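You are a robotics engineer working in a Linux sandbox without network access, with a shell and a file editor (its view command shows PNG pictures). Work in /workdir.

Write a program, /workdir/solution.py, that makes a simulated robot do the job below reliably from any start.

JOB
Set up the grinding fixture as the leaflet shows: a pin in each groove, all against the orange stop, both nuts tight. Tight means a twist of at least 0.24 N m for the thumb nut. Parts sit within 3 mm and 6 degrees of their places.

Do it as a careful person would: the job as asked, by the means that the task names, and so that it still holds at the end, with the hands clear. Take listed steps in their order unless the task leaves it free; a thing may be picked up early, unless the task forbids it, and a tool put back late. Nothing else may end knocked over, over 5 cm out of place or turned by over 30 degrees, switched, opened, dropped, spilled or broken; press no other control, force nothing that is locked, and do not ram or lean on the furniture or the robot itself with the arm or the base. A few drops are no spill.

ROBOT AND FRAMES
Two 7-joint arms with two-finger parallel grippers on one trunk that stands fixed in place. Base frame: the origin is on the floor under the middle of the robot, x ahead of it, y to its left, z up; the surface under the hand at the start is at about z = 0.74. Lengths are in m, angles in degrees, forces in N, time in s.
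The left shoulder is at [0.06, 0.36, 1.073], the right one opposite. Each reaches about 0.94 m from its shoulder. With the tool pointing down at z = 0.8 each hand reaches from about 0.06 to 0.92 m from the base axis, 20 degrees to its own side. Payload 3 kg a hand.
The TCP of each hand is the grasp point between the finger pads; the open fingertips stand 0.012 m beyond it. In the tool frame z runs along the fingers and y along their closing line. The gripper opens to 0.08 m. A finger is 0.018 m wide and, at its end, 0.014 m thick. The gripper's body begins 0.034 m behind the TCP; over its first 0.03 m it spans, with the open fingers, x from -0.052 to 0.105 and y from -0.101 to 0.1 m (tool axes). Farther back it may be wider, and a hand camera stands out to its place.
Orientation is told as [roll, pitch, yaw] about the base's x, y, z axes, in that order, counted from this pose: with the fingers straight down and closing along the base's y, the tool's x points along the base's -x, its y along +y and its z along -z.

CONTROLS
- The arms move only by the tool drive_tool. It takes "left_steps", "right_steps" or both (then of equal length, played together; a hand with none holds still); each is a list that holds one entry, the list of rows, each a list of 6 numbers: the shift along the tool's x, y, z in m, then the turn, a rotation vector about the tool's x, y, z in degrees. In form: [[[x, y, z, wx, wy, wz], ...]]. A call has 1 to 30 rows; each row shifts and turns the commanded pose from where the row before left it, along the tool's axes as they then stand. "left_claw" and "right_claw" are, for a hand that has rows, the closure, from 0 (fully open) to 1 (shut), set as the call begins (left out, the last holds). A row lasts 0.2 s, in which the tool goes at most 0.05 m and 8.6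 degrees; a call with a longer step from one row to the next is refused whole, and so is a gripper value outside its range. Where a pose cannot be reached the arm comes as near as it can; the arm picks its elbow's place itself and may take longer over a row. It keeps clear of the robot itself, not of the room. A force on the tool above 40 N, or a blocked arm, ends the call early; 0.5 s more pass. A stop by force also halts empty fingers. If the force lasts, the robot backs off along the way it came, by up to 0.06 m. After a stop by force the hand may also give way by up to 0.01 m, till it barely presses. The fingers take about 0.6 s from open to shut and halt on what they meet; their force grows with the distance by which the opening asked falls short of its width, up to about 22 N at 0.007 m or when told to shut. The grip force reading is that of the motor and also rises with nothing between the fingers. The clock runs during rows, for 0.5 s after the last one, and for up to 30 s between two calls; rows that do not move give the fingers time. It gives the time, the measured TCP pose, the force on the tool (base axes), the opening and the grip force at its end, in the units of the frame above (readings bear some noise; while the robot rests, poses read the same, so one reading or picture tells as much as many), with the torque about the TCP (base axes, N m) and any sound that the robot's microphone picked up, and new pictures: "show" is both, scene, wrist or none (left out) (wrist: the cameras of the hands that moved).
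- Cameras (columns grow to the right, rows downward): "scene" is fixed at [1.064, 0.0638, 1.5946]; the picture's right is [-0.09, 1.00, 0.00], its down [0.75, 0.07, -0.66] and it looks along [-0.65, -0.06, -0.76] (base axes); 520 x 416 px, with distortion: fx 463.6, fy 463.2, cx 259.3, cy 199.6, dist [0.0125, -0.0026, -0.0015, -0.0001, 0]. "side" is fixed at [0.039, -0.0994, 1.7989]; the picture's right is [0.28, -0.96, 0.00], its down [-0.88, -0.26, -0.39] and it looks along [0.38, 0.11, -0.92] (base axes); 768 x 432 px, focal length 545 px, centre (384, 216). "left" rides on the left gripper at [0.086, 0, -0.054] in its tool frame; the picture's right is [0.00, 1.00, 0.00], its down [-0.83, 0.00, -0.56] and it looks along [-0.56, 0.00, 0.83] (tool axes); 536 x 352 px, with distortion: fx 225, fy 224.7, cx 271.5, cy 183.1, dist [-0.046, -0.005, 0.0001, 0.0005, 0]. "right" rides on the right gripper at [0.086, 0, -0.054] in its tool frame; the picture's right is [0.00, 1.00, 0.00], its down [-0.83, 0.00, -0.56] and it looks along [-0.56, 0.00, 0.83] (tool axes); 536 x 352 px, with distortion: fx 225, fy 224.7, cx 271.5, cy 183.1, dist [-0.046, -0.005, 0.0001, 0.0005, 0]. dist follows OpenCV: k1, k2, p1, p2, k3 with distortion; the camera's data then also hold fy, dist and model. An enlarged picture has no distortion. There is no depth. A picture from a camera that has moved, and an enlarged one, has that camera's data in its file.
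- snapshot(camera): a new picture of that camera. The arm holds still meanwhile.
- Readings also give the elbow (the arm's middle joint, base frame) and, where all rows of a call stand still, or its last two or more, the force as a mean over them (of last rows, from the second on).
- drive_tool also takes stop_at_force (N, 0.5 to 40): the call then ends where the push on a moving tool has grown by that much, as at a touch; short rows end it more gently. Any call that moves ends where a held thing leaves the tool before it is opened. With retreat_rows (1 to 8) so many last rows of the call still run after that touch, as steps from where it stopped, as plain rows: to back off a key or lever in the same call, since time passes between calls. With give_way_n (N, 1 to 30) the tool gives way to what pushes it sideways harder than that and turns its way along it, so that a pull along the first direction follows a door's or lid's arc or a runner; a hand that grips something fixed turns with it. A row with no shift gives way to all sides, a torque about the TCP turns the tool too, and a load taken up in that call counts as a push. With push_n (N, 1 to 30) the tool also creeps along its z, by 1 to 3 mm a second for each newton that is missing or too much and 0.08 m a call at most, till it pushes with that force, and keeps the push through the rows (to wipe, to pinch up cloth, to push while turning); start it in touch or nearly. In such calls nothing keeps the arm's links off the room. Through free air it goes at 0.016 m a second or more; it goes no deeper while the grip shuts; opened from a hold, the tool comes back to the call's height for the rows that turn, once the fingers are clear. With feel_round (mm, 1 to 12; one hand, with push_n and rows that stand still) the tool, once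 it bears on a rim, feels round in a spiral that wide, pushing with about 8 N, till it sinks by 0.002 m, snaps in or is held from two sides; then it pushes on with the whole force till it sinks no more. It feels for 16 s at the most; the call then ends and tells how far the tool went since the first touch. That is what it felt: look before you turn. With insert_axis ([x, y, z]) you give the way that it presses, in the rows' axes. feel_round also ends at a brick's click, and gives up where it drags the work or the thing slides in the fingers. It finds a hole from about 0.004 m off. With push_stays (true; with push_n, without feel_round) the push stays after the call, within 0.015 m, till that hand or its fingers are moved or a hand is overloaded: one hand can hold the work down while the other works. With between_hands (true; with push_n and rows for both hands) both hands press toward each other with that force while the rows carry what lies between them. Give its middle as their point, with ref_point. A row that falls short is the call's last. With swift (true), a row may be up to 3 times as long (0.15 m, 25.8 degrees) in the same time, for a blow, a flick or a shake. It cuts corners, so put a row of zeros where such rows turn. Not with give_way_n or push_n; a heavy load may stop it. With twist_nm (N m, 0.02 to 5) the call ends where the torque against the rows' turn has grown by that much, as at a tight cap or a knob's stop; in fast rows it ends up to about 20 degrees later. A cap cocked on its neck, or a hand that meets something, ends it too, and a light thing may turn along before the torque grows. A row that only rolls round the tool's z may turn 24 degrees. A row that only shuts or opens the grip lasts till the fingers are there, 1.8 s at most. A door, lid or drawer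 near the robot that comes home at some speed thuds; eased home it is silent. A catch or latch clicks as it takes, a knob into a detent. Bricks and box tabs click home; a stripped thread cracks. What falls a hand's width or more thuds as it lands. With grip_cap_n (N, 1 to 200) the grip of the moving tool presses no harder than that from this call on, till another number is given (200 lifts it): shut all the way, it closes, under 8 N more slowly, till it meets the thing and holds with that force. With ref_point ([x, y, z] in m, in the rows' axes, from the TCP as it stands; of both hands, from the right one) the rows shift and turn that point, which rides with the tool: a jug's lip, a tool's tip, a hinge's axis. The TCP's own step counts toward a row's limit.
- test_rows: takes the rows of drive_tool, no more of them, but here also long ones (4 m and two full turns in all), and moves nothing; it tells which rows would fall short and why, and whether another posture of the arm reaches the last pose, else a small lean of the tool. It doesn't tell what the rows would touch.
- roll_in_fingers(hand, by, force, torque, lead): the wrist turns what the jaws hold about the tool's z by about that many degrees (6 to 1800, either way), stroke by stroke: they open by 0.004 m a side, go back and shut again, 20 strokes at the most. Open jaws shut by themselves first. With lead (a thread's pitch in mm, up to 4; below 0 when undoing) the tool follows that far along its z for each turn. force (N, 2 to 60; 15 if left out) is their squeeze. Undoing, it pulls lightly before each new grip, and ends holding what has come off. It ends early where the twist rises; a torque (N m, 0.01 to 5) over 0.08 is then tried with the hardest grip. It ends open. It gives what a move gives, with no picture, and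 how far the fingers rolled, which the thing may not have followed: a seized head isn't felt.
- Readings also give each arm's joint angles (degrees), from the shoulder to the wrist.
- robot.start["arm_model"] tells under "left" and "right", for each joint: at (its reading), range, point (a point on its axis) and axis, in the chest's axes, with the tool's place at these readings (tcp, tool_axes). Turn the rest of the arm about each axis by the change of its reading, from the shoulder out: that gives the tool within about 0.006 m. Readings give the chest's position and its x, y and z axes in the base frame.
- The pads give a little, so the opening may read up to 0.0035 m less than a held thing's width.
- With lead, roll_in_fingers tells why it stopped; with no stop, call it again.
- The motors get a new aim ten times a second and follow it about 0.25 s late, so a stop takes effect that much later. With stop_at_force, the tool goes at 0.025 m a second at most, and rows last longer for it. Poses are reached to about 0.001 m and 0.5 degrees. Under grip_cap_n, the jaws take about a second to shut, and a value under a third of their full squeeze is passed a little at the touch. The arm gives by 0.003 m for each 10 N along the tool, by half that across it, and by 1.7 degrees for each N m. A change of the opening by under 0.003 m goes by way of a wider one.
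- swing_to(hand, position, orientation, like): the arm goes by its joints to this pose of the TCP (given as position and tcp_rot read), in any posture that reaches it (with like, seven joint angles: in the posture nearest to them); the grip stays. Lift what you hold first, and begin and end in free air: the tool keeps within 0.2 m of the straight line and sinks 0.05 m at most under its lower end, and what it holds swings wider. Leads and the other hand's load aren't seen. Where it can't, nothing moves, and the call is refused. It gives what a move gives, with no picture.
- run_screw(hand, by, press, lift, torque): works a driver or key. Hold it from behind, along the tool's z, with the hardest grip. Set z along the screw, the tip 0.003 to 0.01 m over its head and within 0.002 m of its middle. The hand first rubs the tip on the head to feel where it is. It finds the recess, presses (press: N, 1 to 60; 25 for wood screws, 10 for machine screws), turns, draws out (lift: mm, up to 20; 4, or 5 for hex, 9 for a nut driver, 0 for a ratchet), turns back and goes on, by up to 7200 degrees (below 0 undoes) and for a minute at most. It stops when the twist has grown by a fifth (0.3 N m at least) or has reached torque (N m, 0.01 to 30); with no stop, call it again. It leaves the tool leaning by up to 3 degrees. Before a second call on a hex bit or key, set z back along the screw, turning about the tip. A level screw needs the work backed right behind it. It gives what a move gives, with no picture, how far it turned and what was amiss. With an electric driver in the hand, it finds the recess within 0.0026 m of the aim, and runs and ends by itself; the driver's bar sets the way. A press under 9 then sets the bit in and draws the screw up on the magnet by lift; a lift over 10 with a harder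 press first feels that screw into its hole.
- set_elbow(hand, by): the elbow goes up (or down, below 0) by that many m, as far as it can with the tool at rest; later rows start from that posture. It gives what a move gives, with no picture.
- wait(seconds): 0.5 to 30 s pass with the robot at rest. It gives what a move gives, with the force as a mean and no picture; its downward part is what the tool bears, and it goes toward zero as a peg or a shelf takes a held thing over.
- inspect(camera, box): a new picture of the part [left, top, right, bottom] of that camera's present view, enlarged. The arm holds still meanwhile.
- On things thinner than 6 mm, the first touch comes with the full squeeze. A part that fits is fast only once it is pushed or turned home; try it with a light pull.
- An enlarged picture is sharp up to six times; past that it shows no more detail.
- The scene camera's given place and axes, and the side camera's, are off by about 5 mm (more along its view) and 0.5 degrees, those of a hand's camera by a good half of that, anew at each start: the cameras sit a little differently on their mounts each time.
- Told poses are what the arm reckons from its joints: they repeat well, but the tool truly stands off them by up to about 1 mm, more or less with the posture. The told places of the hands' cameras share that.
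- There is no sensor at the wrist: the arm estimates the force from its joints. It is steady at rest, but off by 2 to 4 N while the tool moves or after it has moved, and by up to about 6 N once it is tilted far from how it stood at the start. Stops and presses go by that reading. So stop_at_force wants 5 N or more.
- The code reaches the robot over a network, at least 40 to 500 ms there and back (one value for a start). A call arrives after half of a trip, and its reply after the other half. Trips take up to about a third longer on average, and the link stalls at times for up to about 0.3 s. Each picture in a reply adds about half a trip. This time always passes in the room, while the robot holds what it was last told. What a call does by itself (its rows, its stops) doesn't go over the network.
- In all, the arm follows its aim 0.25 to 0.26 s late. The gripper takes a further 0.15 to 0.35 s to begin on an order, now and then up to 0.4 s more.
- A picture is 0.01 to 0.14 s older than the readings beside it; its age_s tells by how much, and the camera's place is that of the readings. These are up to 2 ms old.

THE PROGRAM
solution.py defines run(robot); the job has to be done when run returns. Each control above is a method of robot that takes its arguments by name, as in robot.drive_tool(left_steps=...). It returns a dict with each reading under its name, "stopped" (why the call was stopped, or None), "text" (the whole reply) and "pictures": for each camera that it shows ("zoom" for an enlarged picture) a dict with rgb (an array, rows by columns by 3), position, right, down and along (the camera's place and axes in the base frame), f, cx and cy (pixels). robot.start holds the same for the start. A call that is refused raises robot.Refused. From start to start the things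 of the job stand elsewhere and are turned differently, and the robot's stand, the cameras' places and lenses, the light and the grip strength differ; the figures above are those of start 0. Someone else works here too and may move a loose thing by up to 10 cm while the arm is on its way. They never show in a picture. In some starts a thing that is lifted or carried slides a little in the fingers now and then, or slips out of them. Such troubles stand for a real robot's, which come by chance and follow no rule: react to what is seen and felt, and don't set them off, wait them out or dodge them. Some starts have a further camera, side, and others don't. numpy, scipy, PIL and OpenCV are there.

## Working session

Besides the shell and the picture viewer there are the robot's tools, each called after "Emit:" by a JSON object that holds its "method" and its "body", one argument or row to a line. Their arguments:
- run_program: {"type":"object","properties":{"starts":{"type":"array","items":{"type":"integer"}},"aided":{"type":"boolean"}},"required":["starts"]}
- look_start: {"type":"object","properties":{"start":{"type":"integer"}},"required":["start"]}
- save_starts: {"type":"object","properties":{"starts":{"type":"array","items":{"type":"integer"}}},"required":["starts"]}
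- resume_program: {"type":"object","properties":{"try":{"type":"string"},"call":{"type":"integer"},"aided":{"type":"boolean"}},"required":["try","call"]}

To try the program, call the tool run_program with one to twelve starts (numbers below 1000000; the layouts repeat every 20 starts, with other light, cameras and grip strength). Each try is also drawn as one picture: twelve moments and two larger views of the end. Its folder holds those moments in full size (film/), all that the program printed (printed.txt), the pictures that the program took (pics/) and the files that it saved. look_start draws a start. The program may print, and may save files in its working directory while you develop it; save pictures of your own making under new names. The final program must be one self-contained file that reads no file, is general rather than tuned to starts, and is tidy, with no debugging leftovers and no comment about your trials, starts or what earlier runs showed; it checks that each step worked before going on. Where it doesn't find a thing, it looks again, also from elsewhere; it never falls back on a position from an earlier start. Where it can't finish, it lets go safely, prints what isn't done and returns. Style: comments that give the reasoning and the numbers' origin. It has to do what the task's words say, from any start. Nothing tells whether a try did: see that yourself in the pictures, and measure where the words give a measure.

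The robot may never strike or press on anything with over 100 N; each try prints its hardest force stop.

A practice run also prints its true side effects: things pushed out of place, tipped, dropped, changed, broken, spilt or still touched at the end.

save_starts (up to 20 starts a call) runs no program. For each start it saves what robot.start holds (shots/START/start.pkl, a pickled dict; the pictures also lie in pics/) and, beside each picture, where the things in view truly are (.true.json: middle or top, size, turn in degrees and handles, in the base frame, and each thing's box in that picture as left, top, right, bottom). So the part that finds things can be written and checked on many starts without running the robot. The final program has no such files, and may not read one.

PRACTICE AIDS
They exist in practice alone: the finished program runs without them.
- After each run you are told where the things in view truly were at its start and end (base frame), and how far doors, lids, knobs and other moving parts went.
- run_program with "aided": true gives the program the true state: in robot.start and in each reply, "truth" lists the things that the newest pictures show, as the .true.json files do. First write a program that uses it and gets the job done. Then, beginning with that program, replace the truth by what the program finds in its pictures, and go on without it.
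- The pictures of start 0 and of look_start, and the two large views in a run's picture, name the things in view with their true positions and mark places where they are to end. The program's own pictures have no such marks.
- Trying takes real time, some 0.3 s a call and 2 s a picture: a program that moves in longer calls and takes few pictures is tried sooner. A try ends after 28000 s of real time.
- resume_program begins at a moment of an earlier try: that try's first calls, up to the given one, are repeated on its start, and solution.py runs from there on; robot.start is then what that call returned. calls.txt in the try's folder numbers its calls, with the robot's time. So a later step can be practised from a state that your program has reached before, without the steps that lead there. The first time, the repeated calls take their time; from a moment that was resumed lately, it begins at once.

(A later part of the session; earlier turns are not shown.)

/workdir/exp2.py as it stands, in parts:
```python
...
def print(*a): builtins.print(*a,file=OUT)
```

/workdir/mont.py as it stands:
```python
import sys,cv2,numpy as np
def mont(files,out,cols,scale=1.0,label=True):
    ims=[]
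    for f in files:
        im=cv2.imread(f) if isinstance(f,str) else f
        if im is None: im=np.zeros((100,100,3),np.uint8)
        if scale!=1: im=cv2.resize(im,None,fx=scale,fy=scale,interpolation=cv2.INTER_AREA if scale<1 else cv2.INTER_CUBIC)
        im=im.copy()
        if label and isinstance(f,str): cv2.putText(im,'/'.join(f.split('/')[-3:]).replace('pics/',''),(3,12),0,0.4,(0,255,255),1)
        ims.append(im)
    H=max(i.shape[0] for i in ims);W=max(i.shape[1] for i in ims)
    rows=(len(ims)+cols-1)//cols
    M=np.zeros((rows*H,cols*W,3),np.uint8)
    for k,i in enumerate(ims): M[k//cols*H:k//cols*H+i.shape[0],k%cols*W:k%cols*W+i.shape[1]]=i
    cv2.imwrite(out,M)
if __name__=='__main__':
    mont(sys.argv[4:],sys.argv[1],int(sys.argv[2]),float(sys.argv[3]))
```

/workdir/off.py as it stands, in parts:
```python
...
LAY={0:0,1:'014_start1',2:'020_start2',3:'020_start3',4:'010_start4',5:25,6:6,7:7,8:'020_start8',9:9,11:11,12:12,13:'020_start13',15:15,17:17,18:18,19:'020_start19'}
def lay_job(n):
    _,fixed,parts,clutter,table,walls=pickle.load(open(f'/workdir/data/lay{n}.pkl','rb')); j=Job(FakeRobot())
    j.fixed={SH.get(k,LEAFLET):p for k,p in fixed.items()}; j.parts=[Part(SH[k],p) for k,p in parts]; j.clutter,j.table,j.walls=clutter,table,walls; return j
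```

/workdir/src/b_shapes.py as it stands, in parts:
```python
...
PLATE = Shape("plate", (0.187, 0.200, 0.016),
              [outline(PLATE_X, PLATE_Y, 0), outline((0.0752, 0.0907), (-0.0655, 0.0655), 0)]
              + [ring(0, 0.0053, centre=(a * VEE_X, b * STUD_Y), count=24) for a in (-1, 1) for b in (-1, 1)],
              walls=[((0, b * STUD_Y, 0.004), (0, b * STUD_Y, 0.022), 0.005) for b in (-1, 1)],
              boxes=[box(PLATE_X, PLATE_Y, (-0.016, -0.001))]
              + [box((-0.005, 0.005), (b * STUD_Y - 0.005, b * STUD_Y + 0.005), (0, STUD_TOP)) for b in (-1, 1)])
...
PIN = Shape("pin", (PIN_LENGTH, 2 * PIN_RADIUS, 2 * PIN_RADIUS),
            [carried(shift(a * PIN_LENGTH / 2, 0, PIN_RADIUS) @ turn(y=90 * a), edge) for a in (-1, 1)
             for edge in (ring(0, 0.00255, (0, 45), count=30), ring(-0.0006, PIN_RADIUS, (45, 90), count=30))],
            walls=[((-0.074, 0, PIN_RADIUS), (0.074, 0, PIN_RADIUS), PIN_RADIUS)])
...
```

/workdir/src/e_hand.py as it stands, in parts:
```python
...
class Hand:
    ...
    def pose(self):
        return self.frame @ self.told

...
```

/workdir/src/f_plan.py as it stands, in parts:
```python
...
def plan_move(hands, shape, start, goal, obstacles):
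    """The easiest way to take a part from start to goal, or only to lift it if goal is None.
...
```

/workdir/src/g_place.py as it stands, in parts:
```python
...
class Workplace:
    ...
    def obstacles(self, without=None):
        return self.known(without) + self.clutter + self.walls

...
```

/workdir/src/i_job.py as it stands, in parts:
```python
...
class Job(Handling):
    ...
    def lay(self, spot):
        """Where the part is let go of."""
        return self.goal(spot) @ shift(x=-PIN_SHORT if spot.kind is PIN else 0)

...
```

```bash
cd /workdir && cat src/b_shapes.py src/c_edges.py
```

```text
# ---------------------------------------------------------------------------------------------
# The things of the job.  Their sizes were measured in close-up pictures from several sides.
# A thing's frame lies in the middle of its underside, with x along its length and z up.
# An edge is a row of samples: point, direction, and the normals of the two faces that meet there.
# ---------------------------------------------------------------------------------------------

def straight(start, end, face, other_face=None, spacing=0.002):
    start, end = np.array(start, float), np.array(end, float)
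    count = max(3, int(np.linalg.norm(end - start) / spacing))
    points = start + np.outer((np.arange(count) + 0.5) / count, end - start)
    rest = np.r_[unit(end - start), face, face if other_face is None else other_face]
    return np.c_[points, np.tile(rest, (count, 1))]


def ring(z, radius, slopes=(0, 0), centre=(0, 0), count=36):
    """A level circle between two faces whose normals lean outward from the vertical by the slopes."""
    angle = np.arange(count) * 2 * np.pi / count
    out = np.c_[np.cos(angle), np.sin(angle), np.zeros(count)]
    faces = [np.cos(slope) * UP + np.sin(slope) * out for slope in np.radians(slopes)]
    return np.c_[[*centre, z] + radius * out, np.cross(UP, out), faces[0], faces[1]]


def carried(pose, edges):
    return np.c_[apply(pose, edges[:, :3]), (edges[:, 3:].reshape(-1, 3) @ pose[:3, :3].T).reshape(-1, 9)]


def outline(x, y, z, face=UP, wall=False, spacing=0.002):
    """A level rectangle; with wall, the sides of a block are its second faces."""
    ends = [(x[0], y[0]), (x[1], y[0]), (x[1], y[1]), (x[0], y[1])]
    sides = [(0, -1, 0), (1, 0, 0), (0, 1, 0), (-1, 0, 0)]
    return np.vstack([straight((*ends[k], z), (*ends[(k + 1) % 4], z), face, sides[k] if wall else None, spacing)
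                      for k in range(4)])


def uprights(length, width, z):
    return np.vstack([straight((a * length / 2, b * width / 2, z[0]), (a * length / 2, b * width / 2, z[1]),
                               (a, 0, 0), (0, b, 0), 0.001) for a in (-1, 1) for b in (-1, 1)])


def block(length, width, height):
    x, y = (-length / 2, length / 2), (-width / 2, width / 2)
    return np.vstack([outline(x, y, height, UP, True), outline(x, y, 0, -UP, True),
                      uprights(length, width, (0, height))])


class Shape:
    """Sharp edges, round walls (start, end, radius) and bounding boxes of one kind of thing.

    The edges of the underside only count when the thing has fallen over.
    """

    def __init__(self, name, size, edges, walls=(), boxes=None, underside=()):
        self.name, self.size, self.edges, self.walls = name, np.array(size), np.vstack(edges), walls
        self.underside = underside
        self.round = size[0] == size[1]
        self.boxes = boxes or [box((-size[0] / 2, size[0] / 2), (-size[1] / 2, size[1] / 2), (0, size[2]))]
        self.kind, self.upright = self, np.eye(4)       # the thing the right way up, and its pose in this frame

    def tipped(self, turning, sunk=0.0):
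        """The same thing lying on another face, with its frame again in the middle of the underside."""
        size = np.round(abs(turning[:3, :3]) @ self.size, 6)
        upright = shift(z=size[2] / 2 - sunk) @ turning @ shift(z=-self.size[2] / 2)
        edges = [carried(upright, edges) for edges in (self.edges, *self.underside)]
        other = Shape(self.name, size - sunk * UP, edges, [(*apply(upright, wall[:2]), wall[2]) for wall in self.walls])
        other.kind, other.upright = self, upright
        return other

    def seen_from(self, eye):
        """Points and directions of the edges and contours that face an eye (in the thing's frame)."""
        sight = unit(eye - self.edges[:, :3])
        facing = np.maximum((sight * self.edges[:, 6:9]).sum(1), (sight * self.edges[:, 9:]).sum(1))
        rows = [self.edges[facing > 0.12]]
        for start, end, radius in self.walls:
            start, end = np.array(start, float), np.array(end, float)
            axis = unit(end - start)
            toward = eye - start - axis * ((eye - start) @ axis)
            near = min(radius / (np.linalg.norm(toward) + 1e-9), 1.0)
            for side in (-1, 1):
                out = radius * (near * unit(toward) + side * np.sqrt(1 - near ** 2) * np.cross(axis, unit(toward)))
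                rows.append(straight(start + out, end + out, UP, spacing=max(0.0015, np.linalg.norm(end - start) / 40)))
        rows = np.vstack(rows)
        return rows[:, :3], rows[:, 3:6]


# The plate's frame lies on its top, midway between the studs, with x toward the slot.
PLATE_TOP = TABLE + 0.016
STUD_Y, STUD_TOP = 0.076, 0.070          # dowel holes and the bars' holes have the studs' spacing
VEE_X = 0.038
SLOT_X = 0.083
GROOVES = (np.arange(6) - 2.5) * 0.022
PLATE_X, PLATE_Y = (-0.0848, 0.1018), (-0.100, 0.100)
LABEL_X, LABEL_Y = (-0.082, -0.068), (-0.045, 0.045)

PLATE = Shape("plate", (0.187, 0.200, 0.016),
              [outline(PLATE_X, PLATE_Y, 0), outline((0.0752, 0.0907), (-0.0655, 0.0655), 0)]
              + [ring(0, 0.0053, centre=(a * VEE_X, b * STUD_Y), count=24) for a in (-1, 1) for b in (-1, 1)],
              walls=[((0, b * STUD_Y, 0.004), (0, b * STUD_Y, 0.022), 0.005) for b in (-1, 1)],
              boxes=[box(PLATE_X, PLATE_Y, (-0.016, -0.001))]
              + [box((-0.005, 0.005), (b * STUD_Y - 0.005, b * STUD_Y + 0.005), (0, STUD_TOP)) for b in (-1, 1)])

DOWEL = Shape("dowel", (0.010, 0.010, 0.032),
              [ring(0.032, 0.0038, (0, 45)), ring(0.0308, 0.005, (45, 90)),
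               ring(0.0012, 0.005, (90, 135)), ring(0, 0.0038, (135, 180))],
              walls=[((0, 0, 0.002), (0, 0, 0.030), 0.005)])

COLLAR = Shape("collar", (0.022, 0.022, 0.016),
               [ring(0.016, 0.0102, (0, 45)), ring(0.0152, 0.011, (45, 90)), ring(0.016, 0.0062),
                ring(0.015, 0.0052, (-45, -45)), ring(0.0008, 0.011, (90, 135)), ring(0, 0.0102, (135, 180)),
                ring(0, 0.0062, (180, 180))],
               walls=[((0, 0, 0.001), (0, 0, 0.015), 0.011)])

# The knurled head is 12 mm high and stands on a boss; its radius here is the knurls' mean.
NUT = Shape("thumb nut", (0.034, 0.034, 0.020),
            [ring(0.020, 0.0166, (0, 90), count=60), ring(0.020, 0.0052), ring(0.008, 0.0166, (90, 180), count=48)],
            underside=[ring(0, 0.0088, (90, 180)), ring(0, 0.0052, (180, 180))])


def vee_edges():
    """The block's edges, with the top ones cut where the 11 mm wide, 5.4 mm deep grooves cross."""
    edges = block(0.176, 0.020, 0.022)
    cut = (edges[:, 2] > 0.0219) & (abs(edges[:, :1] - GROOVES).min(1) < 0.0055)
    flanks = [straight((x + a * 0.0055, b * 0.010, 0.022), (x, b * 0.010, 0.0166), unit(np.array([-a, 0, 1.0])),
                       spacing=0.0015) for x in GROOVES for a in (-1, 1) for b in (-1, 1)]
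    rims = [straight((x + a * 0.0055, -0.010, 0.022), (x + a * 0.0055, 0.010, 0.022), UP, spacing=0.004)
            for x in GROOVES for a in (-1, 1)]
    return [edges[~cut]] + flanks + rims + [ring(0.022, 0.0054, centre=(a * STUD_Y, 0)) for a in (-1, 1)]


VEE = Shape("vee bar", (0.176, 0.020, 0.022), vee_edges(),
            underside=[ring(0, 0.0058, (180, 180), (a * STUD_Y, 0)) for a in (-1, 1)])
BRASS = Shape("brass bar", (0.180, 0.022, 0.016),
              [block(0.1798, 0.0218, 0.016)] + [ring(0.016, 0.0055, centre=(a * STUD_Y, 0)) for a in (-1, 1)])
# The stop's edges are rounded, so they show 0.25 mm inside the block.
STOP = Shape("stop", (0.130, 0.014, 0.042),
             [outline((-0.06475, 0.06475), (-0.00675, 0.00675), 0.04175, UP, True),
              uprights(0.1295, 0.0135, (0.006, 0.041))],
             underside=[outline((-0.06475, 0.06475), (-0.00675, 0.00675), 0.00025, -UP, True)])

PIN_RADIUS, PIN_LENGTH = 0.003175, 0.150
PIN = Shape("pin", (PIN_LENGTH, 2 * PIN_RADIUS, 2 * PIN_RADIUS),
            [carried(shift(a * PIN_LENGTH / 2, 0, PIN_RADIUS) @ turn(y=90 * a), edge) for a in (-1, 1)
             for edge in (ring(0, 0.00255, (0, 45), count=30), ring(-0.0006, PIN_RADIUS, (45, 90), count=30))],
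            walls=[((-0.074, 0, PIN_RADIUS), (0.074, 0, PIN_RADIUS), PIN_RADIUS)])

# How a part may lie after a fall.  Only the vee bar and the nut differ upside down.
# A nut also rests aslant on the rims of boss and head, 6 mm lower than on the corner of its box.
SLANT = 48
NUT_ASLANT = NUT.tipped(turn(y=SLANT), sunk=0.006)
LIES = {DOWEL: [DOWEL, DOWEL.tipped(turn(y=90))],
        COLLAR: [COLLAR, COLLAR.tipped(turn(y=90))],
        NUT: [NUT, NUT.tipped(turn(y=90)), NUT.tipped(turn(x=180)), NUT_ASLANT],
        VEE: [VEE, VEE.tipped(turn(x=90)), VEE.tipped(turn(x=180))],
        BRASS: [BRASS, BRASS.tipped(turn(x=90))],
        STOP: [STOP, STOP.tipped(turn(x=90))],
        PIN: [PIN]}

HOLDER = Shape("dowel holder", (0.164, 0.040, 0.016),
               [block(0.164, 0.040, 0.016)] + [ring(0.016, 0.0053, centre=(x, 0)) for x in (-0.06, -0.02, 0.02, 0.06)])

# The rack's frame has x along the pins, which lie 28 mm apart in two combs.
RACK_PLACES = (np.arange(6) - 2.5) * 0.028
RACK_BED = 0.0238                        # height of a pin's underside in the rack
RACK = Shape("pin rack", (0.110, 0.174, 0.028),
             [outline(sorted((a * 0.041, a * 0.055)), (max(y - 0.0085, -0.087), min(y + 0.0085, 0.087)), 0.028)
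              for a in (-1, 1) for y in (np.arange(7) - 3) * 0.028],
             boxes=[box((-0.062, 0.062), (-0.087, 0.087), (0, 0.008))]
             + [box((a * 0.041, a * 0.055), (-0.087, 0.087), (0, 0.028)) for a in (-1, 1)])

# The leaflet's frame lies on the middle of its foot; it is 0.42 m wide and leans back by 31 degrees.
LEAFLET = Shape("leaflet", (0.02, 0.42, 0.0), [straight((0, -0.21, 0), (0, 0.21, 0), UP)],
                boxes=moved(turn(y=31), [box((0, 0.03), (-0.212, 0.212), (0, 0.30))])
                + [box((0.06, 0.30), (-0.212, 0.212), (0, 0.09)), box((0.14, 0.25), (-0.212, 0.212), (0, 0.23))])


# ---------------------------------------------------------------------------------------------
# Measuring a thing's pose from its edges
# ---------------------------------------------------------------------------------------------

def sample(image, pixels):
    pixels = pixels.astype(np.float32)
    return cv2.remap(image, pixels[..., 0], pixels[..., 1], cv2.INTER_LINEAR, borderMode=cv2.BORDER_REPLICATE)


class View:
    """An enlarged (so undistorted) picture of a hand camera, with the hand's state at that time."""

    def __init__(self, picture, hand):
        self.rgb = np.asarray(picture["rgb"], np.float32)
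        self.focal, self.centre = picture["f"], np.array([picture["cx"], picture["cy"]])
        self.hand, self.told, self.opening = hand, hand.told, hand.opening
        self.known_slopes, self.classes = {}, None
        # The square root evens out the grain between dark and bright things.
        self.tone = cv2.GaussianBlur(np.sqrt(self.rgb + 4), (0, 0), 0.8)
        self.grain = float(np.median(np.linalg.norm(self.tone[:, 2:] - self.tone[:, :-2], axis=2))) + 0.02

    @property
    def tool(self):
        return self.hand.frame @ self.told

    @property
    def camera(self):
        return self.tool @ self.hand.mount

    def project(self, points):
        local = apply(inverse(self.camera), points)
        return local[..., :2] / np.maximum(local[..., 2:], 1e-3) * self.focal + self.centre

    def inside(self, pixels, margin=3):
        return ((pixels > margin) & (pixels < np.array(self.rgb.shape[1::-1]) - 1 - margin)).all(-1)

    def edges(self, shape, pose, blockers):
        """The thing's edge points that this view shows: own coordinates, pixels, normals in the picture."""
        eye = self.camera[:3, 3]
        own, directions = shape.seen_from(apply(inverse(pose), eye))
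        points = apply(pose, own)
        pixels = self.project(points)
        along = unit(self.project(apply(pose, own + 1e-4 * directions)) - pixels)
        hand = moved(self.tool, finger_boxes(self.opening) + HAND_BODY[:1])
        covers = [(middle, half + 0.0004) for middle, half in hand] + list(blockers)
        shown = self.inside(pixels) & ~hidden(eye, points, covers)
        return own[shown], pixels[shown], np.c_[-along[:, 1], along[:, 0]][shown]

    def contrast(self, pixels, normals, offsets, base=1.0):
        """Colour step across each edge at the given offsets along its normal, in units of the grain."""
        spots = pixels[:, None] + offsets[None, :, None] * normals[:, None]
        across, along = normals[:, None] * base, normals[:, None, ::-1] * [1.5, -1.5]
        step = sum(sample(self.tone, spots + across + k * along) - sample(self.tone, spots - across + k * along)
                   for k in (-1, 0, 1))
        return np.linalg.norm(step, axis=2) / (3 * self.grain)

    def slopes(self, blur):
        """Squared colour steps at a scale, by doubled direction, so that an edge's sign does not matter."""
        if blur not in self.known_slopes:
            tone = cv2.GaussianBlur(self.tone, (0, 0), blur) * (2.5 * blur / self.grain)
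            dy, dx = np.gradient(tone, axis=(0, 1))
            self.known_slopes[blur] = np.dstack([(dx * dx - dy * dy).sum(2), (2 * dx * dy).sum(2)]).astype(np.float32)
        return self.known_slopes[blur]

    def pixel_size(self, point):
        return max(apply(inverse(self.camera), point)[2], 0.03) / self.focal


def edge_scores(view, slopes, pixels, normals):
    """From 0 to 1 for each of the rows of pixels, so that many fair edges count for more than a few glints."""
    nx, ny = normals.T
    square = sample(slopes, pixels) * view.inside(pixels)[..., None]
    contrast = np.sqrt(np.maximum(square[..., 0] * (nx * nx - ny * ny) + square[..., 1] * 2 * nx * ny, 0))
    return contrast / (contrast + 8)


def search_pose(view, shape, pose, reach, blockers=(), pitch=0.001):
    """Of the poses on a grid round this one, the one whose edges lie on the most contrast.

    reach is the grid's half size (x, y, z in m and three turns in degrees, in the thing's own axes).
    Returns the pose and its score, from 0 to 1.
    """
    own, _, normals = view.edges(shape, pose, blockers)
    if len(own) < 12:
        return pose, 0.0
    some = slice(None, None, 1 + len(own) // 250)
    own, normals = own[some], normals[some]
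    strides = [pitch] * 3 + [np.degrees(pitch / np.linalg.norm(own, axis=1).max())] * 3
    spans = [np.arange(-round(size / step), round(size / step) + 1) * step for size, step in zip(reach, strides)]
    shifts = np.array(list(itertools.product(*spans[:3])))
    slopes = view.slopes(max(1, round(0.5 * pitch / view.pixel_size(pose[:3, 3]))))
    best = pose, 0.0
    for angles in itertools.product(*spans[3:]):
        pixels = view.project(apply(pose, apply(turn(*angles), own) + shifts[:, None]))
        scores = edge_scores(view, slopes, pixels, normals).mean(1)
        if scores.max() > best[1]:
            best = pose @ shift(*shifts[scores.argmax()]) @ turn(*angles), float(scores.max())
    return best


def fit_pose(views, shape, pose, spread, blockers=(), windows=(0.9, 0.6, 0.4, 0.3, 0.25, 0.25)):
    """Move the pose till the thing's edges lie on the edges of the pictures.

    spread is how well the pose is known beforehand (x, y, z in m and three turns in degrees, in the
    thing's own axes); windows tell in mm how far an edge is looked for in each round.  Returns the
    pose and the share of the edge points that have an edge of the picture within 0.3 mm.
    """
    spread = np.maximum(np.r_[spread[:3], np.radians(spread[3:])], 1e-7)
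    total, share = np.zeros(6), 0.0
    for window in windows:
        matrix, vector, hits = np.diag(spread ** -2), -total / spread ** 2, []
        for view in views:
            own, pixels, normals = view.edges(shape, pose, blockers)
            if len(own) < 12:
                continue
            size = view.pixel_size(pose[:3, 3])
            offsets = np.linspace(-1, 1, 33) * max(window * 1e-3 / size, 1.2) * 1.5
            contrast = view.contrast(pixels, normals, offsets)
            peaks = (contrast[:, 1:-1] >= contrast[:, :-2]) & (contrast[:, 1:-1] > contrast[:, 2:])
            liking = peaks * contrast[:, 1:-1] * np.exp(-(offsets[1:-1] / offsets[-1] * 1.5) ** 2 / 2)
            best = liking.argmax(1) + 1
            strength = contrast[np.arange(len(own)), best] * (liking.max(1) > 0)
            miss = offsets[best]
            hits.append((strength > 2.5) & (abs(miss) < max(0.0003 / size, 0.8)))
            slopes = np.stack([((view.project(apply(pose, own + 1e-5 * axis)) - pixels) * normals).sum(1) / 1e-5
                               for axis in np.eye(3)], 1)
            slopes = np.c_[slopes, np.cross(own, slopes)]
            # Neighbouring points share their errors, so each counts as if it were 0.5 mm uncertain.
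            weight = (strength > 2.0) * strength / (strength + 5) / (1 + (miss / offsets[-1] * 4) ** 2)
            weight *= (size / 0.0005) ** 2
            matrix = matrix + slopes.T @ (weight[:, None] * slopes)
            vector = vector + slopes.T @ (weight * miss)
        if not hits:
            return pose, 0.0
        step = np.linalg.solve(matrix, vector)
        total += step
        pose = pose @ shift(*step[:3]) @ turn(*np.degrees(step[3:]))
        share = float(np.concatenate(hits).mean())
    return pose, share


def glint(views, pose, blockers):
    """From 0 to 1: how clearly a bright line runs along three quarters of a pin.  Edges and shadows have none."""
    axis = apply(pose, np.outer(np.linspace(-0.07, 0.07, 29), (1, 0, 0)) + PIN_RADIUS * UP)
    rises = []
    for view in views:
        eye = view.camera[:3, 3]
        across = unit(np.cross(axis - eye, pose[:3, 0]))
        pixels = view.project(axis[:, None] + np.linspace(-0.0038, 0.0038, 21)[:, None] * across[:, None])
        strip = sample(view.tone, pixels).mean(2)
        sides = np.maximum(np.minimum.accumulate(strip, 1), np.minimum.accumulate(strip[:, ::-1], 1)[:, ::-1])
        covered = hidden(eye, axis + PIN_RADIUS * UP, list(blockers) + moved(view.tool, finger_boxes(view.opening)))
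        rises += list((strip - sides).max(1)[view.inside(pixels).all(1) & ~covered])
    return min(1.0, np.percentile(rises, 25)) if rises else 0.0


def best_fit(views, shape, starts, spread, blockers):
    """The best of the fits from several starts, and its share.

    A pin's sides show poorly and its glint is easily taken for one.  So a pin is also tried a little to
    either side, and it is the glint that tells whether it is there.
    """
    if shape is PIN:
        starts = starts + [starts[-1] @ shift(y=y) for y in (-0.0008, 0.0008, -0.0016, 0.0016)]
    pose, share = max((fit_pose(views, shape, start, spread, blockers) for start in starts), key=lambda fit: fit[1])
    return pose, (share + 0.2) * glint(views, pose, blockers) if shape is PIN else share


def solve_mount(views, plates, mount, plate):
    """The camera's pose on its hand, and the plate's, that make all views of the plate agree.

    plates holds the plate's pose as measured in each view with the mount as it was believed then.
    """
    marks = corners([box(PLATE_X, PLATE_Y, (0, 0))])[::2]
    seen = [apply(inverse(view.camera) @ pose, marks) for view, pose in zip(views, plates)]

    def poses(v):
        return mount @ shift(*v[:3] * 1e-3) @ turn(*v[3:6]), plate @ shift(*v[6:9] * 1e-3) @ turn(*v[9:])

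    def misses(v):
        camera, base = poses(v)
        apart = [apply(view.tool @ camera, points) - apply(base, marks) for view, points in zip(views, seen)]
        # The arm's own error changes by some 0.3 mm between postures, and is 1 mm at most in height.
        return np.r_[np.ravel(apart) / 0.0003, v[:3] / 4, v[3:6] / 0.6, (base[2, 3] - PLATE_TOP) / 0.0005,
                     v[9:11] / 0.1]

    result = least_squares(misses, np.zeros(12), loss="soft_l1")
    return (*poses(result.x), 0.0003 * np.median(abs(result.fun[:12 * len(views)])))
```

```bash
cd /workdir && cat src/e_hand.py && cat off.py lg && ls; ls -d */ | head -50
```

```text
# ---------------------------------------------------------------------------------------------
# One arm with its gripper and camera
# ---------------------------------------------------------------------------------------------

FULL_OPENING = 0.080
STILL = [0.0] * 6


class Hand:
    def __init__(self, robot, side):
        self.robot, self.side, self.reading = robot, side, robot.start
        self.sign = 1 if side == "left" else -1
        self.shoulder = np.array([0.06, self.sign * 0.36, 1.073])
        self.rest = tool_pose((0.36, self.sign * 0.41, 1.08), 0)      # clear of the other arm and the wall
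        self.frame = np.eye(4)           # corrects this arm's reckoning so that both agree on the plate
        self.lens = lens = robot.start["pictures"][side]
        camera = np.eye(4)
        camera[:3] = np.c_[lens["right"], lens["down"], lens["along"], lens["position"]]
        self.mount = inverse(self.pose) @ camera
        self.part, self.held = None, None                # what the fingers hold, and its pose in the tool's frame

    @property
    def pose(self):
        return self.frame @ self.told

    @property
    def told(self):
        pose = shift(*self.reading[self.side + "_position"])
        pose[:3, :3] = Rotation.from_euler("xyz", self.reading[self.side + "_tcp_rot"], degrees=True).as_matrix()
        return pose @ DOWNWARD

    @property
    def opening(self):
        return self.reading[self.side + "_grip_width"]

    def wrist(self, tool):
        """Distance from shoulder to wrist, and the last joint's turn from the middle of its range."""
        back = apply(tool, (0, 0, -0.207)) - self.shoulder       # link lengths from the arm's model
        wrist = back - 0.088 * unit(back - tool[:3, 2] * (back @ tool[:3, 2]))
        yaw = np.degrees(np.arctan2(-tool[0, 1], tool[1, 1]))
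        azimuth = np.degrees(np.arctan2(back[1], back[0]))
        return np.linalg.norm(wrist), wrap(yaw - azimuth + self.sign * 45), azimuth

    def yaw(self, tool):
        """The tool's yaw, counted the way round that the last joint can go."""
        _, joint, azimuth = self.wrist(tool)
        return joint + azimuth - self.sign * 45

    def strain(self, tool):
        """0 for an easy pose, more near the arm's limits (0.719 m, 164 degrees), infinite at them.

        Reaching far across counts too, since that is where the other arm rests.  A hand that lies
        nearly level may not point back toward its shoulder.
        """
        distance, joint, _ = self.wrist(tool)
        across = -self.sign * tool[1, 3]
        backward = tool[2, 2] > -0.7 and tool[:2, 2] @ unit(tool[:2, 3] - self.shoulder[:2]) < -0.2
        if not 0.225 < distance < 0.716 or abs(joint) > 152 or across > 0.22 or backward:
            return np.inf
        return max(0, distance - 0.675) / 0.01 + max(0, distance - 0.705) / 0.001 + max(0, 0.26 - distance) / 0.02 \
            + max(0, abs(joint) - 120) / 20 + max(0, across - 0.12) / 0.05

    def within_reach(self, tool):
        """The pose, drawn toward the shoulder as far as it takes to be an easy one."""
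        while self.strain(tool) > 2 and tool[0, 3] > 0.3:
            tool = shift(*0.01 * unit(self.shoulder - tool[:3, 3]) * [1, 1, 0]) @ tool
        return tool

    def between(self, start, end, step=0.045, count=None):
        """Poses along the straight line: so many, or else as many as the rows' limits ask for."""
        yaws = self.yaw(start), self.yaw(end)
        tilts = [turn(z=-yaw) @ pose for yaw, pose in zip(yaws, (start, end))]
        tilting = rotation_vector(inverse(tilts[0]) @ tilts[1])
        way = end[:3, 3] - start[:3, 3]
        angle = abs(yaws[1] - yaws[0]) + np.linalg.norm(tilting)
        count = count or int(max(np.linalg.norm(way) / step, angle / 8)) + 1
        poses = []
        for part in np.arange(1, count + 1) / count:
            poses.append(turn(z=yaws[0] + part * (yaws[1] - yaws[0])) @ tilts[0] @ turn(*part * tilting))
            poses[-1][:3, 3] = start[:3, 3] + part * way
        return poses

    def call(self, rows, opening=None, **options):
        """Play rows; returns why the call was stopped, or None."""
        if opening is not None:
            options[self.side + "_claw"] = float(np.clip(1 - opening / FULL_OPENING, 0, 1))
        for first in range(0, len(rows), 30):
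            self.reading = self.robot.drive_tool(**{self.side + "_steps": [rows[first:first + 30]]}, **options)
            trace(self, options)  # DEV
            stopped = self.reading["stopped"]
            if self.part and (stopped or not self.holds(self.part.shape)):
                self.check_load(stopped or "")
            if stopped:
                return stopped
        return None

    def check_load(self, stopped):
        """Once the fingers have had time to shut, they tell whether the load is still there."""
        if "left the tool" in stopped or not self.holds(self.part.shape):
            self.reading = self.robot.wait(seconds=1.5)
            if self.opening < 0.002:
                part, self.part = self.part, None
                part.lose(self.pose @ self.held)
                raise Trouble("the %s slipped out of the fingers" % part.shape.name)

    def holds(self, shape):
        """The pads give, so the opening reads up to 3.5 mm less than the width."""
        return -0.0042 < self.opening - shape.size[1] < 0.002

    def move(self, *goals, step=0.045, **options):
        """Go through the poses in straight lines; returns why that was stopped, or None.

        The rows start from the measured pose, so each move also takes up what the last one missed.
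        The arm moves in whole steps of 1 mm and 0.5 degrees: asking for less would make it hunt.
        """
        rows, last = [], self.pose
        turning = rotation_vector(goals[-1] @ inverse(last))
        end = goals[-1].copy() if np.linalg.norm(turning) > 3 else turn(*np.round(turning * 2) / 2) @ last
        end[:3, 3] = last[:3, 3] + np.round(goals[-1][:3, 3] - last[:3, 3], 3)
        for goal in (*goals[:-1], end):
            for pose in self.between(last, goal, step):
                change = inverse(last) @ pose
                rows.append([*change[:3, 3].tolist(), *rotation_vector(change).tolist()])
                last = pose
        return self.call(rows + [STILL] * 2, **options)

    def miss(self, goal):
        return np.linalg.norm(self.pose[:3, 3] - goal[:3, 3])

    @property
    def askew(self):
        """The third joint's turn, which takes the elbow out of the arm's upright plane."""
        return abs(self.reading[self.side + "_joint angles"][2])

    def raise_elbow(self):
        """From move to move the elbow drifts sideways, and there is a wall beside the table."""
        if self.askew > 20:
            self.reading = self.robot.set_elbow(hand=self.side, by=0.2)
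            trace(self, 'ELBOW')  # DEV

    def swing_to_rest(self):
        """Go to rest by the joints, into the plain posture in which all links lie in one upright plane."""
        azimuth = self.wrist(self.rest)[2]
        self.reading = self.robot.swing_to(hand=self.side, position=self.rest[:3, 3].tolist(), orientation=[0, 0, 0],
                                           like=[azimuth, -25, 0, 145, 0, 60, azimuth])
        trace(self, 'SWING')  # DEV

    def set_fingers(self, opening):
        self.call([STILL], opening)

    def look(self, points=None):
        """An enlarged picture of the points, or else of all that the camera sees above the fingers."""
        height, width = self.lens["rgb"].shape[:2]
        if points is None:
            return [self.picture([left, 0, left + 2 * width // 3, 2 * height // 3]) for left in (0, width // 3)]
        local = apply(inverse(self.pose @ self.mount), points)
        slopes = np.clip(local[:, :2] / np.maximum(local[:, 2:], 0.01), -1.5, 1.5)
        k1, k2 = self.lens.get("dist", (0, 0))[:2]
        square = (slopes ** 2).sum(1, keepdims=True)
        pixels = slopes * (1 + k1 * square + k2 * square ** 2) * self.lens["f"] + [self.lens["cx"], self.lens["cy"]]
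        size = np.array([width, height])
        low, high = np.clip(pixels.min(0), 0, size), np.clip(pixels.max(0), 0, size)
        half = np.maximum(high - low, size / 6) / 2            # six times is as sharp as it gets
        middle = np.clip((low + high) / 2, half, size - half)
        return self.picture(np.rint(np.r_[middle - half, middle + half]).astype(int).tolist())

    def picture(self, part):
        return View(self.robot.inspect(camera=self.side, box=part)["pictures"]["zoom"], self)

    def look_at(self, shape, pose, margin=0.008):
        return self.look(corners([(middle, half + margin) for middle, half in moved(pose, shape.boxes)]))
# offline helpers
import pickle,glob,numpy as np,cv2
src=''.join(open(f).read() for f in sorted(glob.glob('/workdir/src/[a-y]_*.py')))
exec(compile(src,'solution','exec'))
from mont import mont
A=np.radians(34.17)
MOUNT0=np.eye(4); MOUNT0[:3,:3]=np.array([[0,1,0],[-np.cos(A),0,-np.sin(A)],[-np.sin(A),0,np.cos(A)]]).T; MOUNT0[:3,3]=[0.0864,0,-0.0538]
class FakeHand:
    def __init__(s,side): s.side=side; s.mount=MOUNT0.copy(); s.opening=0.08; s.frame=np.eye(4)
    told=property(lambda s:s.pose)
def old(n):
    d=pickle.load(open(f'/workdir/data/s{n}.pkl','rb')); H={k:FakeHand(k) for k in('left','right')}; V=[]
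    for p in d['log']:
        h=H[p['side']]; h.pose=np.eye(4); h.pose[:3,:3]=p['R']; h.pose[:3,3]=p['p']; v=View(p,h); v.tag=p['tag']; V.append(v)
    return d,H,V
def draw(view,items,k=1,blockers=(),gain=1):
    im=cv2.resize(np.clip(view.rgb[...,::-1]*gain,0,255).astype(np.uint8),None,fx=k,fy=k,interpolation=cv2.INTER_CUBIC)
    for shape,pose in items:
        for u in view.edges(shape,pose,blockers)[1]:
            x,y=np.round((u+.5)*k-.5).astype(int); im[y,x]=(0,0,255)
            if k>1: im[y:y+2,x:x+2]=(0,0,255)
    return im
OLD=[0,3,6,7,9,11,12,13,15,17,18,25]
def old_cal(n):
    import os
    d,H,V=old(n); f=f'/workdir/data/cal{n}.pkl'
    if not os.path.exists(f):
        out={}
        for side in('right','left'):
            vs=[v for v in V if v.tag=='cal' and v.hand.side==side]; plate=flat(*d['C'][:2],PLATE_TOP)
            P=[fit_pose([v],PLATE,search_pose(v,PLATE,plate,[.014,.014,.008,0,0,2],pitch=.002),[.004,.004,.004,1,1,1],windows=(2,1.5,1,.7,.5,.4,.4))[0] for v in vs]
            out[side]=solve_mount(vs,P,H[side].mount,plate)[:2]
        pickle.dump(out,open(f,'wb'))
    for side,(m,p) in pickle.load(open(f,'rb')).items(): H[side].mount=m; H[side].plate=p
    return d,H,V
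NAMES={'steel dowel':DOWEL,'orange end stop':STOP,'pin blank':PIN,'grooved vee bar':VEE,'spacer collar':COLLAR,'brass clamp bar':BRASS}
np.set_printoptions(precision=2,suppress=True,linewidth=200)
SH={s.name:s for s in(PLATE,DOWEL,VEE,STOP,PIN,BRASS,COLLAR,NUT,RACK,HOLDER)}
def load(run,tags=None,shape=None,calls=None):
    import os
    f=glob.glob(f'/workdir/runs/{run}*/views.pkl')[0] if not os.path.exists(str(run)) else run; out=[]
    for d in pickle.load(open(f,'rb')):
        if tags and d['tag'] not in tags or shape and d['shape'] not in shape or calls and d['call'] not in calls: continue
        h=FakeHand(d['side']); h.pose=d['tool']; h.opening=d['opening']; h.mount=d['mount']; h.plate=d['plate']
        v=View(dict(rgb=cv2.imdecode(d['png'],1),f=d['f'],cx=d['cx'],cy=d['cy']),h); v.d=d; v.shape=SH.get(d['shape']); v.pose=d['pose']; v.run=f.split('/')[-2]; out.append(v)
    return out
def show(vs,cols=3,scale=.85,items=None,gain=1):
    ims=[]
    for v in vs:
        im=draw(v,items(v) if items else ([(v.shape,v.pose)] if v.shape else []),gain=gain); cv2.putText(im,'%s #%d %s %.2f'%(v.run,v.d['call'],v.d['tag'],v.d.get('share',0)),(5,16),0,.5,(0,255,255),1); ims.append(im)
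    mont(ims,'/workdir/view/a.png',cols,scale)
def things_of(v):
    out=[]
    for n,k,p in v.d['things']:
        S=SH.get(n,LEAFLET)
        out.append((LIES.get(S,[S])[k] if isinstance(k,int) else S if np.allclose(k,np.eye(4)) else S.tipped(turn(*rotation_vector(k))),p))
    return out
def seek_items(v): return [(LIES[v.shape][v.d['lie']],v.pose)] if v.pose is not None else []
LOG=[]
def dev(*a): LOG.append(a)
def keep(*a,**k): pass
def trace(*a): pass
def delta(a,b): return ''
def fmt(v): return ''
class FakeRobot:
    start=pickle.load(open('/workdir/shots/0/start.pkl','rb'))
def set_pose(h,pose,opening=0.08):
    h.reading=dict(h.reading); h.reading[h.side+'_position']=pose[:3,3].copy(); h.reading[h.side+'_tcp_rot']=Rotation.from_matrix((pose@DOWNWARD)[:3,:3]).as_euler('xyz',degrees=True); h.reading[h.side+'_grip_width']=opening
def survey_of(key):
    if isinstance(key,int):
        d,H,V=old_cal(key); return [v for v in V if v.tag=='survey'],H['right'].plate
    V=load(key,['survey'])[:12]; L=load(key,['pick','check'])
    for v in V:
        same=[w for w in L if w.hand.side==v.hand.side]
        if same: v.hand.mount=same[0].hand.mount
    import re
    m=re.search(r'CAL right \S+ \S+ \[(.*?)\] \[(.*?)\]',open(glob.glob(f'/workdir/runs/{key}*/dev.txt')[0]).read()); p=list(map(float,m[1].split()))
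    return V,flat(p[0]/1e3,p[1]/1e3,PLATE_TOP,float(m[2].split()[2]))
def job_of(key):
    V,plate=survey_of(key); j=Job(FakeRobot()); j.survey=lambda:V; j.calibrate=lambda h:flat(*plate[:2,3],PLATE_TOP,heading(plate)); j.find_everything(); return j
LAY={0:0,1:'014_start1',2:'020_start2',3:'020_start3',4:'010_start4',5:25,6:6,7:7,8:'020_start8',9:9,11:11,12:12,13:'020_start13',15:15,17:17,18:18,19:'020_start19'}
def lay_job(n):
    _,fixed,parts,clutter,table,walls=pickle.load(open(f'/workdir/data/lay{n}.pkl','rb')); j=Job(FakeRobot())
    j.fixed={SH.get(k,LEAFLET):p for k,p in fixed.items()}; j.parts=[Part(SH[k],p) for k,p in parts]; j.clutter,j.table,j.walls=clutter,table,walls; return j
#!/bin/bash
# lg run from to : compact log lines
sed -n "$2,$3p" runs/$1/dev.txt | sed -E "s/ J \[.*E \[[^]]*\]//; s/stopped in row/STOP/; s/ \((left|right) hand\)//; s/the force on the tool changed by as much as was asked;/force/; s/'stop_at_force'/saf/; s/\{\}//; s/  +/ /g" | cut -c1-${4:-150}
build.py
d1.pkl
data
e1.py
e2.py
e3.py
edit.py
exp1.py
exp2.py
g1.py
g2.py
g3.py
geo.py
keep_g_job_v1.py
keep_v1.py
lg
lib0.py
mont.py
off.py
pics
runs
shots
solution.py
src
src_v2
start0
t1.py
t10.py
t11.py
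t12.py
t13.py
t14.py
t15.py
t16.py
t17.py
t18.py
t19.py
t2.py
t20.py
t21.py
t22.py
t23.py
t24.py
t25.py
t26.py
t27.py
t3.py
t30.py
t31.py
t32.py
t33.py
t34.py
t35.py
t36.py
t37.py
t4.py
t5.py
t6.py
t7.py
t8.py
t9.py
view
x_drop.py
x_e.py
x_keys.py
x_nut.py
x_q.py
x_tip.py
data/
pics/
runs/
shots/
src/
src_v2/
start0/
view/
```

```bash
cd /workdir && ls runs | tail -12; grep -n "NUDGE\|TROUBLE\|FORCED\|40 N\|over 40" runs/026_start53/dev.txt | cut -c1-170
```

```text
025_start52
025_start55
025_start57
025_start58
026_start41
026_start43
026_start46
026_start49
026_start52
026_start53
026_start55
026_start57
161:NUDGE vee bar right 7.747 0.921 [ 0.04  0.97 -0.  ][-0.   -0.   -0.32] [-120.    0.    0.][ 0.  0. -0.]
164:TROUBLE the vee bar could not be pushed clear
187:NUDGE vee bar right 12.840 0.950 [ 0.36  0.47 -0.  ][ 0.   -0.    0.11] [ 0. 60.  0.][ 0.  0. -0.]
190:   #156 t466 r [ 737.  -110.7  773.9] [-0.4, 20.4, 178.4] F [0.7, 0.0, 0.4] w 0.050 J [18, 49, 1, 97, -27, 17, -135] E [34, -27, 122] {'push_n': 15} stopped in row 18
191:TROUBLE the vee bar could not be pushed clear
215:NUDGE vee bar right 13.556 0.960 [ 0.27  0.62 -0.  ][ 0.   -0.    0.08] [ 0. 60.  0.][ 0.  0. -0.]
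218:   #184 t570 r [ 746.  -110.9  775.1] [0.0, 20.7, 179.9] F [0.1, 0.1, 0.1] w 0.050 J [19, 50, 0, 95, -24, 17, -139] E [34, -26, 121] {'push_n': 15} stopped in row 16 
219:TROUBLE the vee bar could not be pushed clear
247:NUDGE vee bar right 15.769 0.854 [ 0.06  0.09 -0.  ][-0.   -0.   -0.05] [ 0. 60.  0.][ 0.  0. -0.]
282:FORCED stop 7 31 [ 533.11 -237.26  777.96]
283:TROUBLE the stop slipped out of the fingers
507:FORCED pin 8 37 [527.72 173.43 794.32]
508:TROUBLE the pin slipped out of the fingers
591:FORCED brass bar 5 30 [ 534.66 -241.84  769.25]
592:TROUBLE the brass bar slipped out of the fingers
```

```bash
cd /workdir && sed -n '157,165p;186,191p;216,219p;245,256p' runs/026_start53/dev.txt | sed -E "s/ J \[.*E \[[^]]*\]//" | cut -c1-260; ls runs/026_start53 runs/026_start53/film | head -30
```

```text
   #123 t346 r [618.7 -26.3 857.5] [0.1, 20.2, 89.9] F [-0.1, 0.7, -0.4] w 0.027 {}  
CHECK vee bar 0.938 [ 0.15 -0.24  0.07][ 0.16  0.   -0.  ]
   #125 t354 r [618.8 -26.2 857.5] [0.0, 20.2, 89.9] F [0.8, 2.1, -0.4] w 0.027 ELBOW  
   #126 t361 r [746.7 -56.1 854.4] [0.0, 0.1, -0.6] F [-1.4, 0.0, -0.8] w 0.000 {'right_claw': 1.0}  
NUDGE vee bar right 7.747 0.921 [ 0.04  0.97 -0.  ][-0.   -0.   -0.32] [-120.    0.    0.][ 0.  0. -0.]
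   #128 t363 r [745.6 -55.8 785.3] [0.0, 0.1, -1.1] F [-1.0, -0.3, 0.4] w 0.000 {}  
   #129 t365 r [745.5 -55.7 774.1] [0.0, 0.1, -1.1] F [-1.0, 0.3, 1.7] w 0.000 {'stop_at_force': 8} stopped in row 5 (right hand): the force on the tool changed by as much as was asked;  
TROUBLE the vee bar could not be pushed clear
   #130 t367 r [745.6 -56.3 854. ] [0.0, 0.1, -1.1] F [-0.2, -0.5, -0.8] w 0.000 {}  
   #152 t456 r [ 748.2 -112.4  857. ] [-0.2, 20.1, 178.7] F [-0.4, 0.5, 1.0] w 0.050 {'right_claw': 0.375}  
NUDGE vee bar right 12.840 0.950 [ 0.36  0.47 -0.  ][ 0.   -0.    0.11] [ 0. 60.  0.][ 0.  0. -0.]
   #154 t459 r [ 746.9 -113.2  807.7] [-0.2, 20.1, 178.2] F [-0.8, 1.1, 0.9] w 0.050 {}  
   #155 t461 r [ 746.5 -111.9  778.1] [-0.2, 20.1, 178.2] F [-0.4, 0.3, 1.0] w 0.050 {'stop_at_force': 8}  
   #156 t466 r [ 737.  -110.7  773.9] [-0.4, 20.4, 178.4] F [0.7, 0.0, 0.4] w 0.050 {'push_n': 15} stopped in row 18 (right hand): the force on the tool passed its limit at 40 N (the readings are from after the stop); the commanded pose is now the measured one
TROUBLE the vee bar could not be pushed clear
   #182 t564 r [ 751.3 -112.1  807.2] [-0.1, 19.9, 179.3] F [0.0, 0.9, 1.9] w 0.050 {}  
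   #183 t566 r [ 749.7 -111.7  777.7] [-0.1, 19.9, 179.3] F [1.0, 0.4, 0.3] w 0.050 {'stop_at_force': 8}  
   #184 t570 r [ 746.  -110.9  775.1] [0.0, 20.7, 179.9] F [0.1, 0.1, 0.1] w 0.050 {'push_n': 15} stopped in row 16 (right hand): the force on the tool passed its limit at 40 N (the readings are from after the stop); the commanded pose is now the measured one 
TROUBLE the vee bar could not be pushed clear
   #211 t673 r [ 758.  -110.3  863.6] [0.0, 0.7, 5.5] F [0.5, -0.5, 0.4] w 0.050 {'right_claw': 0.375}  
   #212 t674 r [ 760.3 -110.9  854.4] [0.2, 0.3, 0.0] F [-1.7, 2.2, 1.2] w 0.050 {'right_claw': 0.375}  
NUDGE vee bar right 15.769 0.854 [ 0.06  0.09 -0.  ][-0.   -0.   -0.05] [ 0. 60.  0.][ 0.  0. -0.]
   #214 t677 r [ 760.7 -111.8  805.8] [0.1, -0.3, -1.0] F [-1.2, -0.3, 0.4] w 0.050 {}  
   #215 t679 r [ 759.8 -111.8  775. ] [0.1, -0.2, -0.5] F [-1.6, 1.2, 0.3] w 0.050 {'stop_at_force': 8}  
   #216 t686 r [ 705.2 -109.6  774.1] [0.0, -0.6, -0.5] F [7.5, 2.8, 14.3] w 0.050 {'push_n': 15}  
   #217 t687 r [ 702.  -110.2  774.1] [0.0, -0.6, -0.5] F [8.0, 2.7, 15.3] w 0.050 {'push_n': 15}  
   #218 t689 r [ 697.6 -110.7  845. ] [-0.3, -0.1, -0.5] F [-0.4, 1.7, -1.2] w 0.050 {}  
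PLAN vee bar right 12.076 [-22.     0.    26.35] lean 20.000 at [ 700.05 -111.03  740.  ]
   #219 t691 r [ 697.4 -110.8  854.2] [-0.3, 0.0, -0.5] F [-0.3, 0.7, 0.3] w 0.050 {}  
   #220 t697 r [ 699.6 -132.8  856.6] [0.2, 19.8, 89.7] F [-0.9, 1.5, -0.8] w 0.027 {'right_claw': 0.6625000000000001}  
LOOK1 vee bar 0.959 [ 0.79 -1.68 -0.01][-0.    0.   -0.01]
runs/026_start53:
calls.txt
dev.txt
film
film.png
pics
printed.txt
solution.py
views.pkl

runs/026_start53/film:
00_0s.png
01_52s.png
02_104s.png
03_161s.png
04_300s.png
05_483s.png
06_760s.png
07_1013s.png
08_1250s.png
09_1472s.png
10_1835s.png
11_2200s.png
```

```bash
cd /workdir && cat > t40.py <<'E'
from off import *
for n in sorted(LAY):
    try: j=lay_job(n)
    except Exception as e: print(n,'no'); continue
    out=[]
    for p in j.parts:
        if p.shape is PIN: continue
        sp=[s for s in j.spots if s.kind is p.shape]
        c=min(plan_move(j.hands,p.shape,p.pose,j.lay(s),j.obstacles(p)).cost for s in sp)
        if c>12:
            c0=plan_move(j.hands,p.shape,p.pose,None,j.obstacles(p)).cost
            out.append((p.shape.name,np.round(p.pose[:2,3]*1e3).astype(int).tolist(),round(c,1),round(c0,1)))
    print(n,np.round(j.fixed[PLATE][:2,3]*1e3),out)
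E
timeout 550 python3 t40.py; grep -h "PLAN vee\|NUDGE\|PUT" runs/020_start13/dev.txt | cut -c1-150
```

```text
0 [530.  25.] []
1 [631.  25.] []
2 [680.  25.] []
3 [580. -24.] []
4 [630.  25.] []
5 [630. -25.] [('brass bar', [489, -319], inf, inf)]
6 [729. -25.] [('stop', [632, -333], np.float64(12.2), np.float64(0.0))]
7 [730. -24.] [('stop', [583, -352], np.float64(13.0), np.float64(0.1)), ('vee bar', [892, -371], np.float64(12.2), np.float64(8.8))]
8 [630. -75.] []
9 [630.  25.] []
11 [730. -75.] []
12 [580. -75.] []
13 [580. -25.] [('vee bar', [744, -166], inf, inf)]
15 [580.  25.] []
17 [530. -25.] [('vee bar', [676, -128], inf, np.float64(11.4))]
18 [680.  75.] []
19 [631.  75.] []
PLAN vee bar right 2.526 [ 0.    0.   21.35] lean 20.000 at [ 778.   -307.93  740.  ]
```

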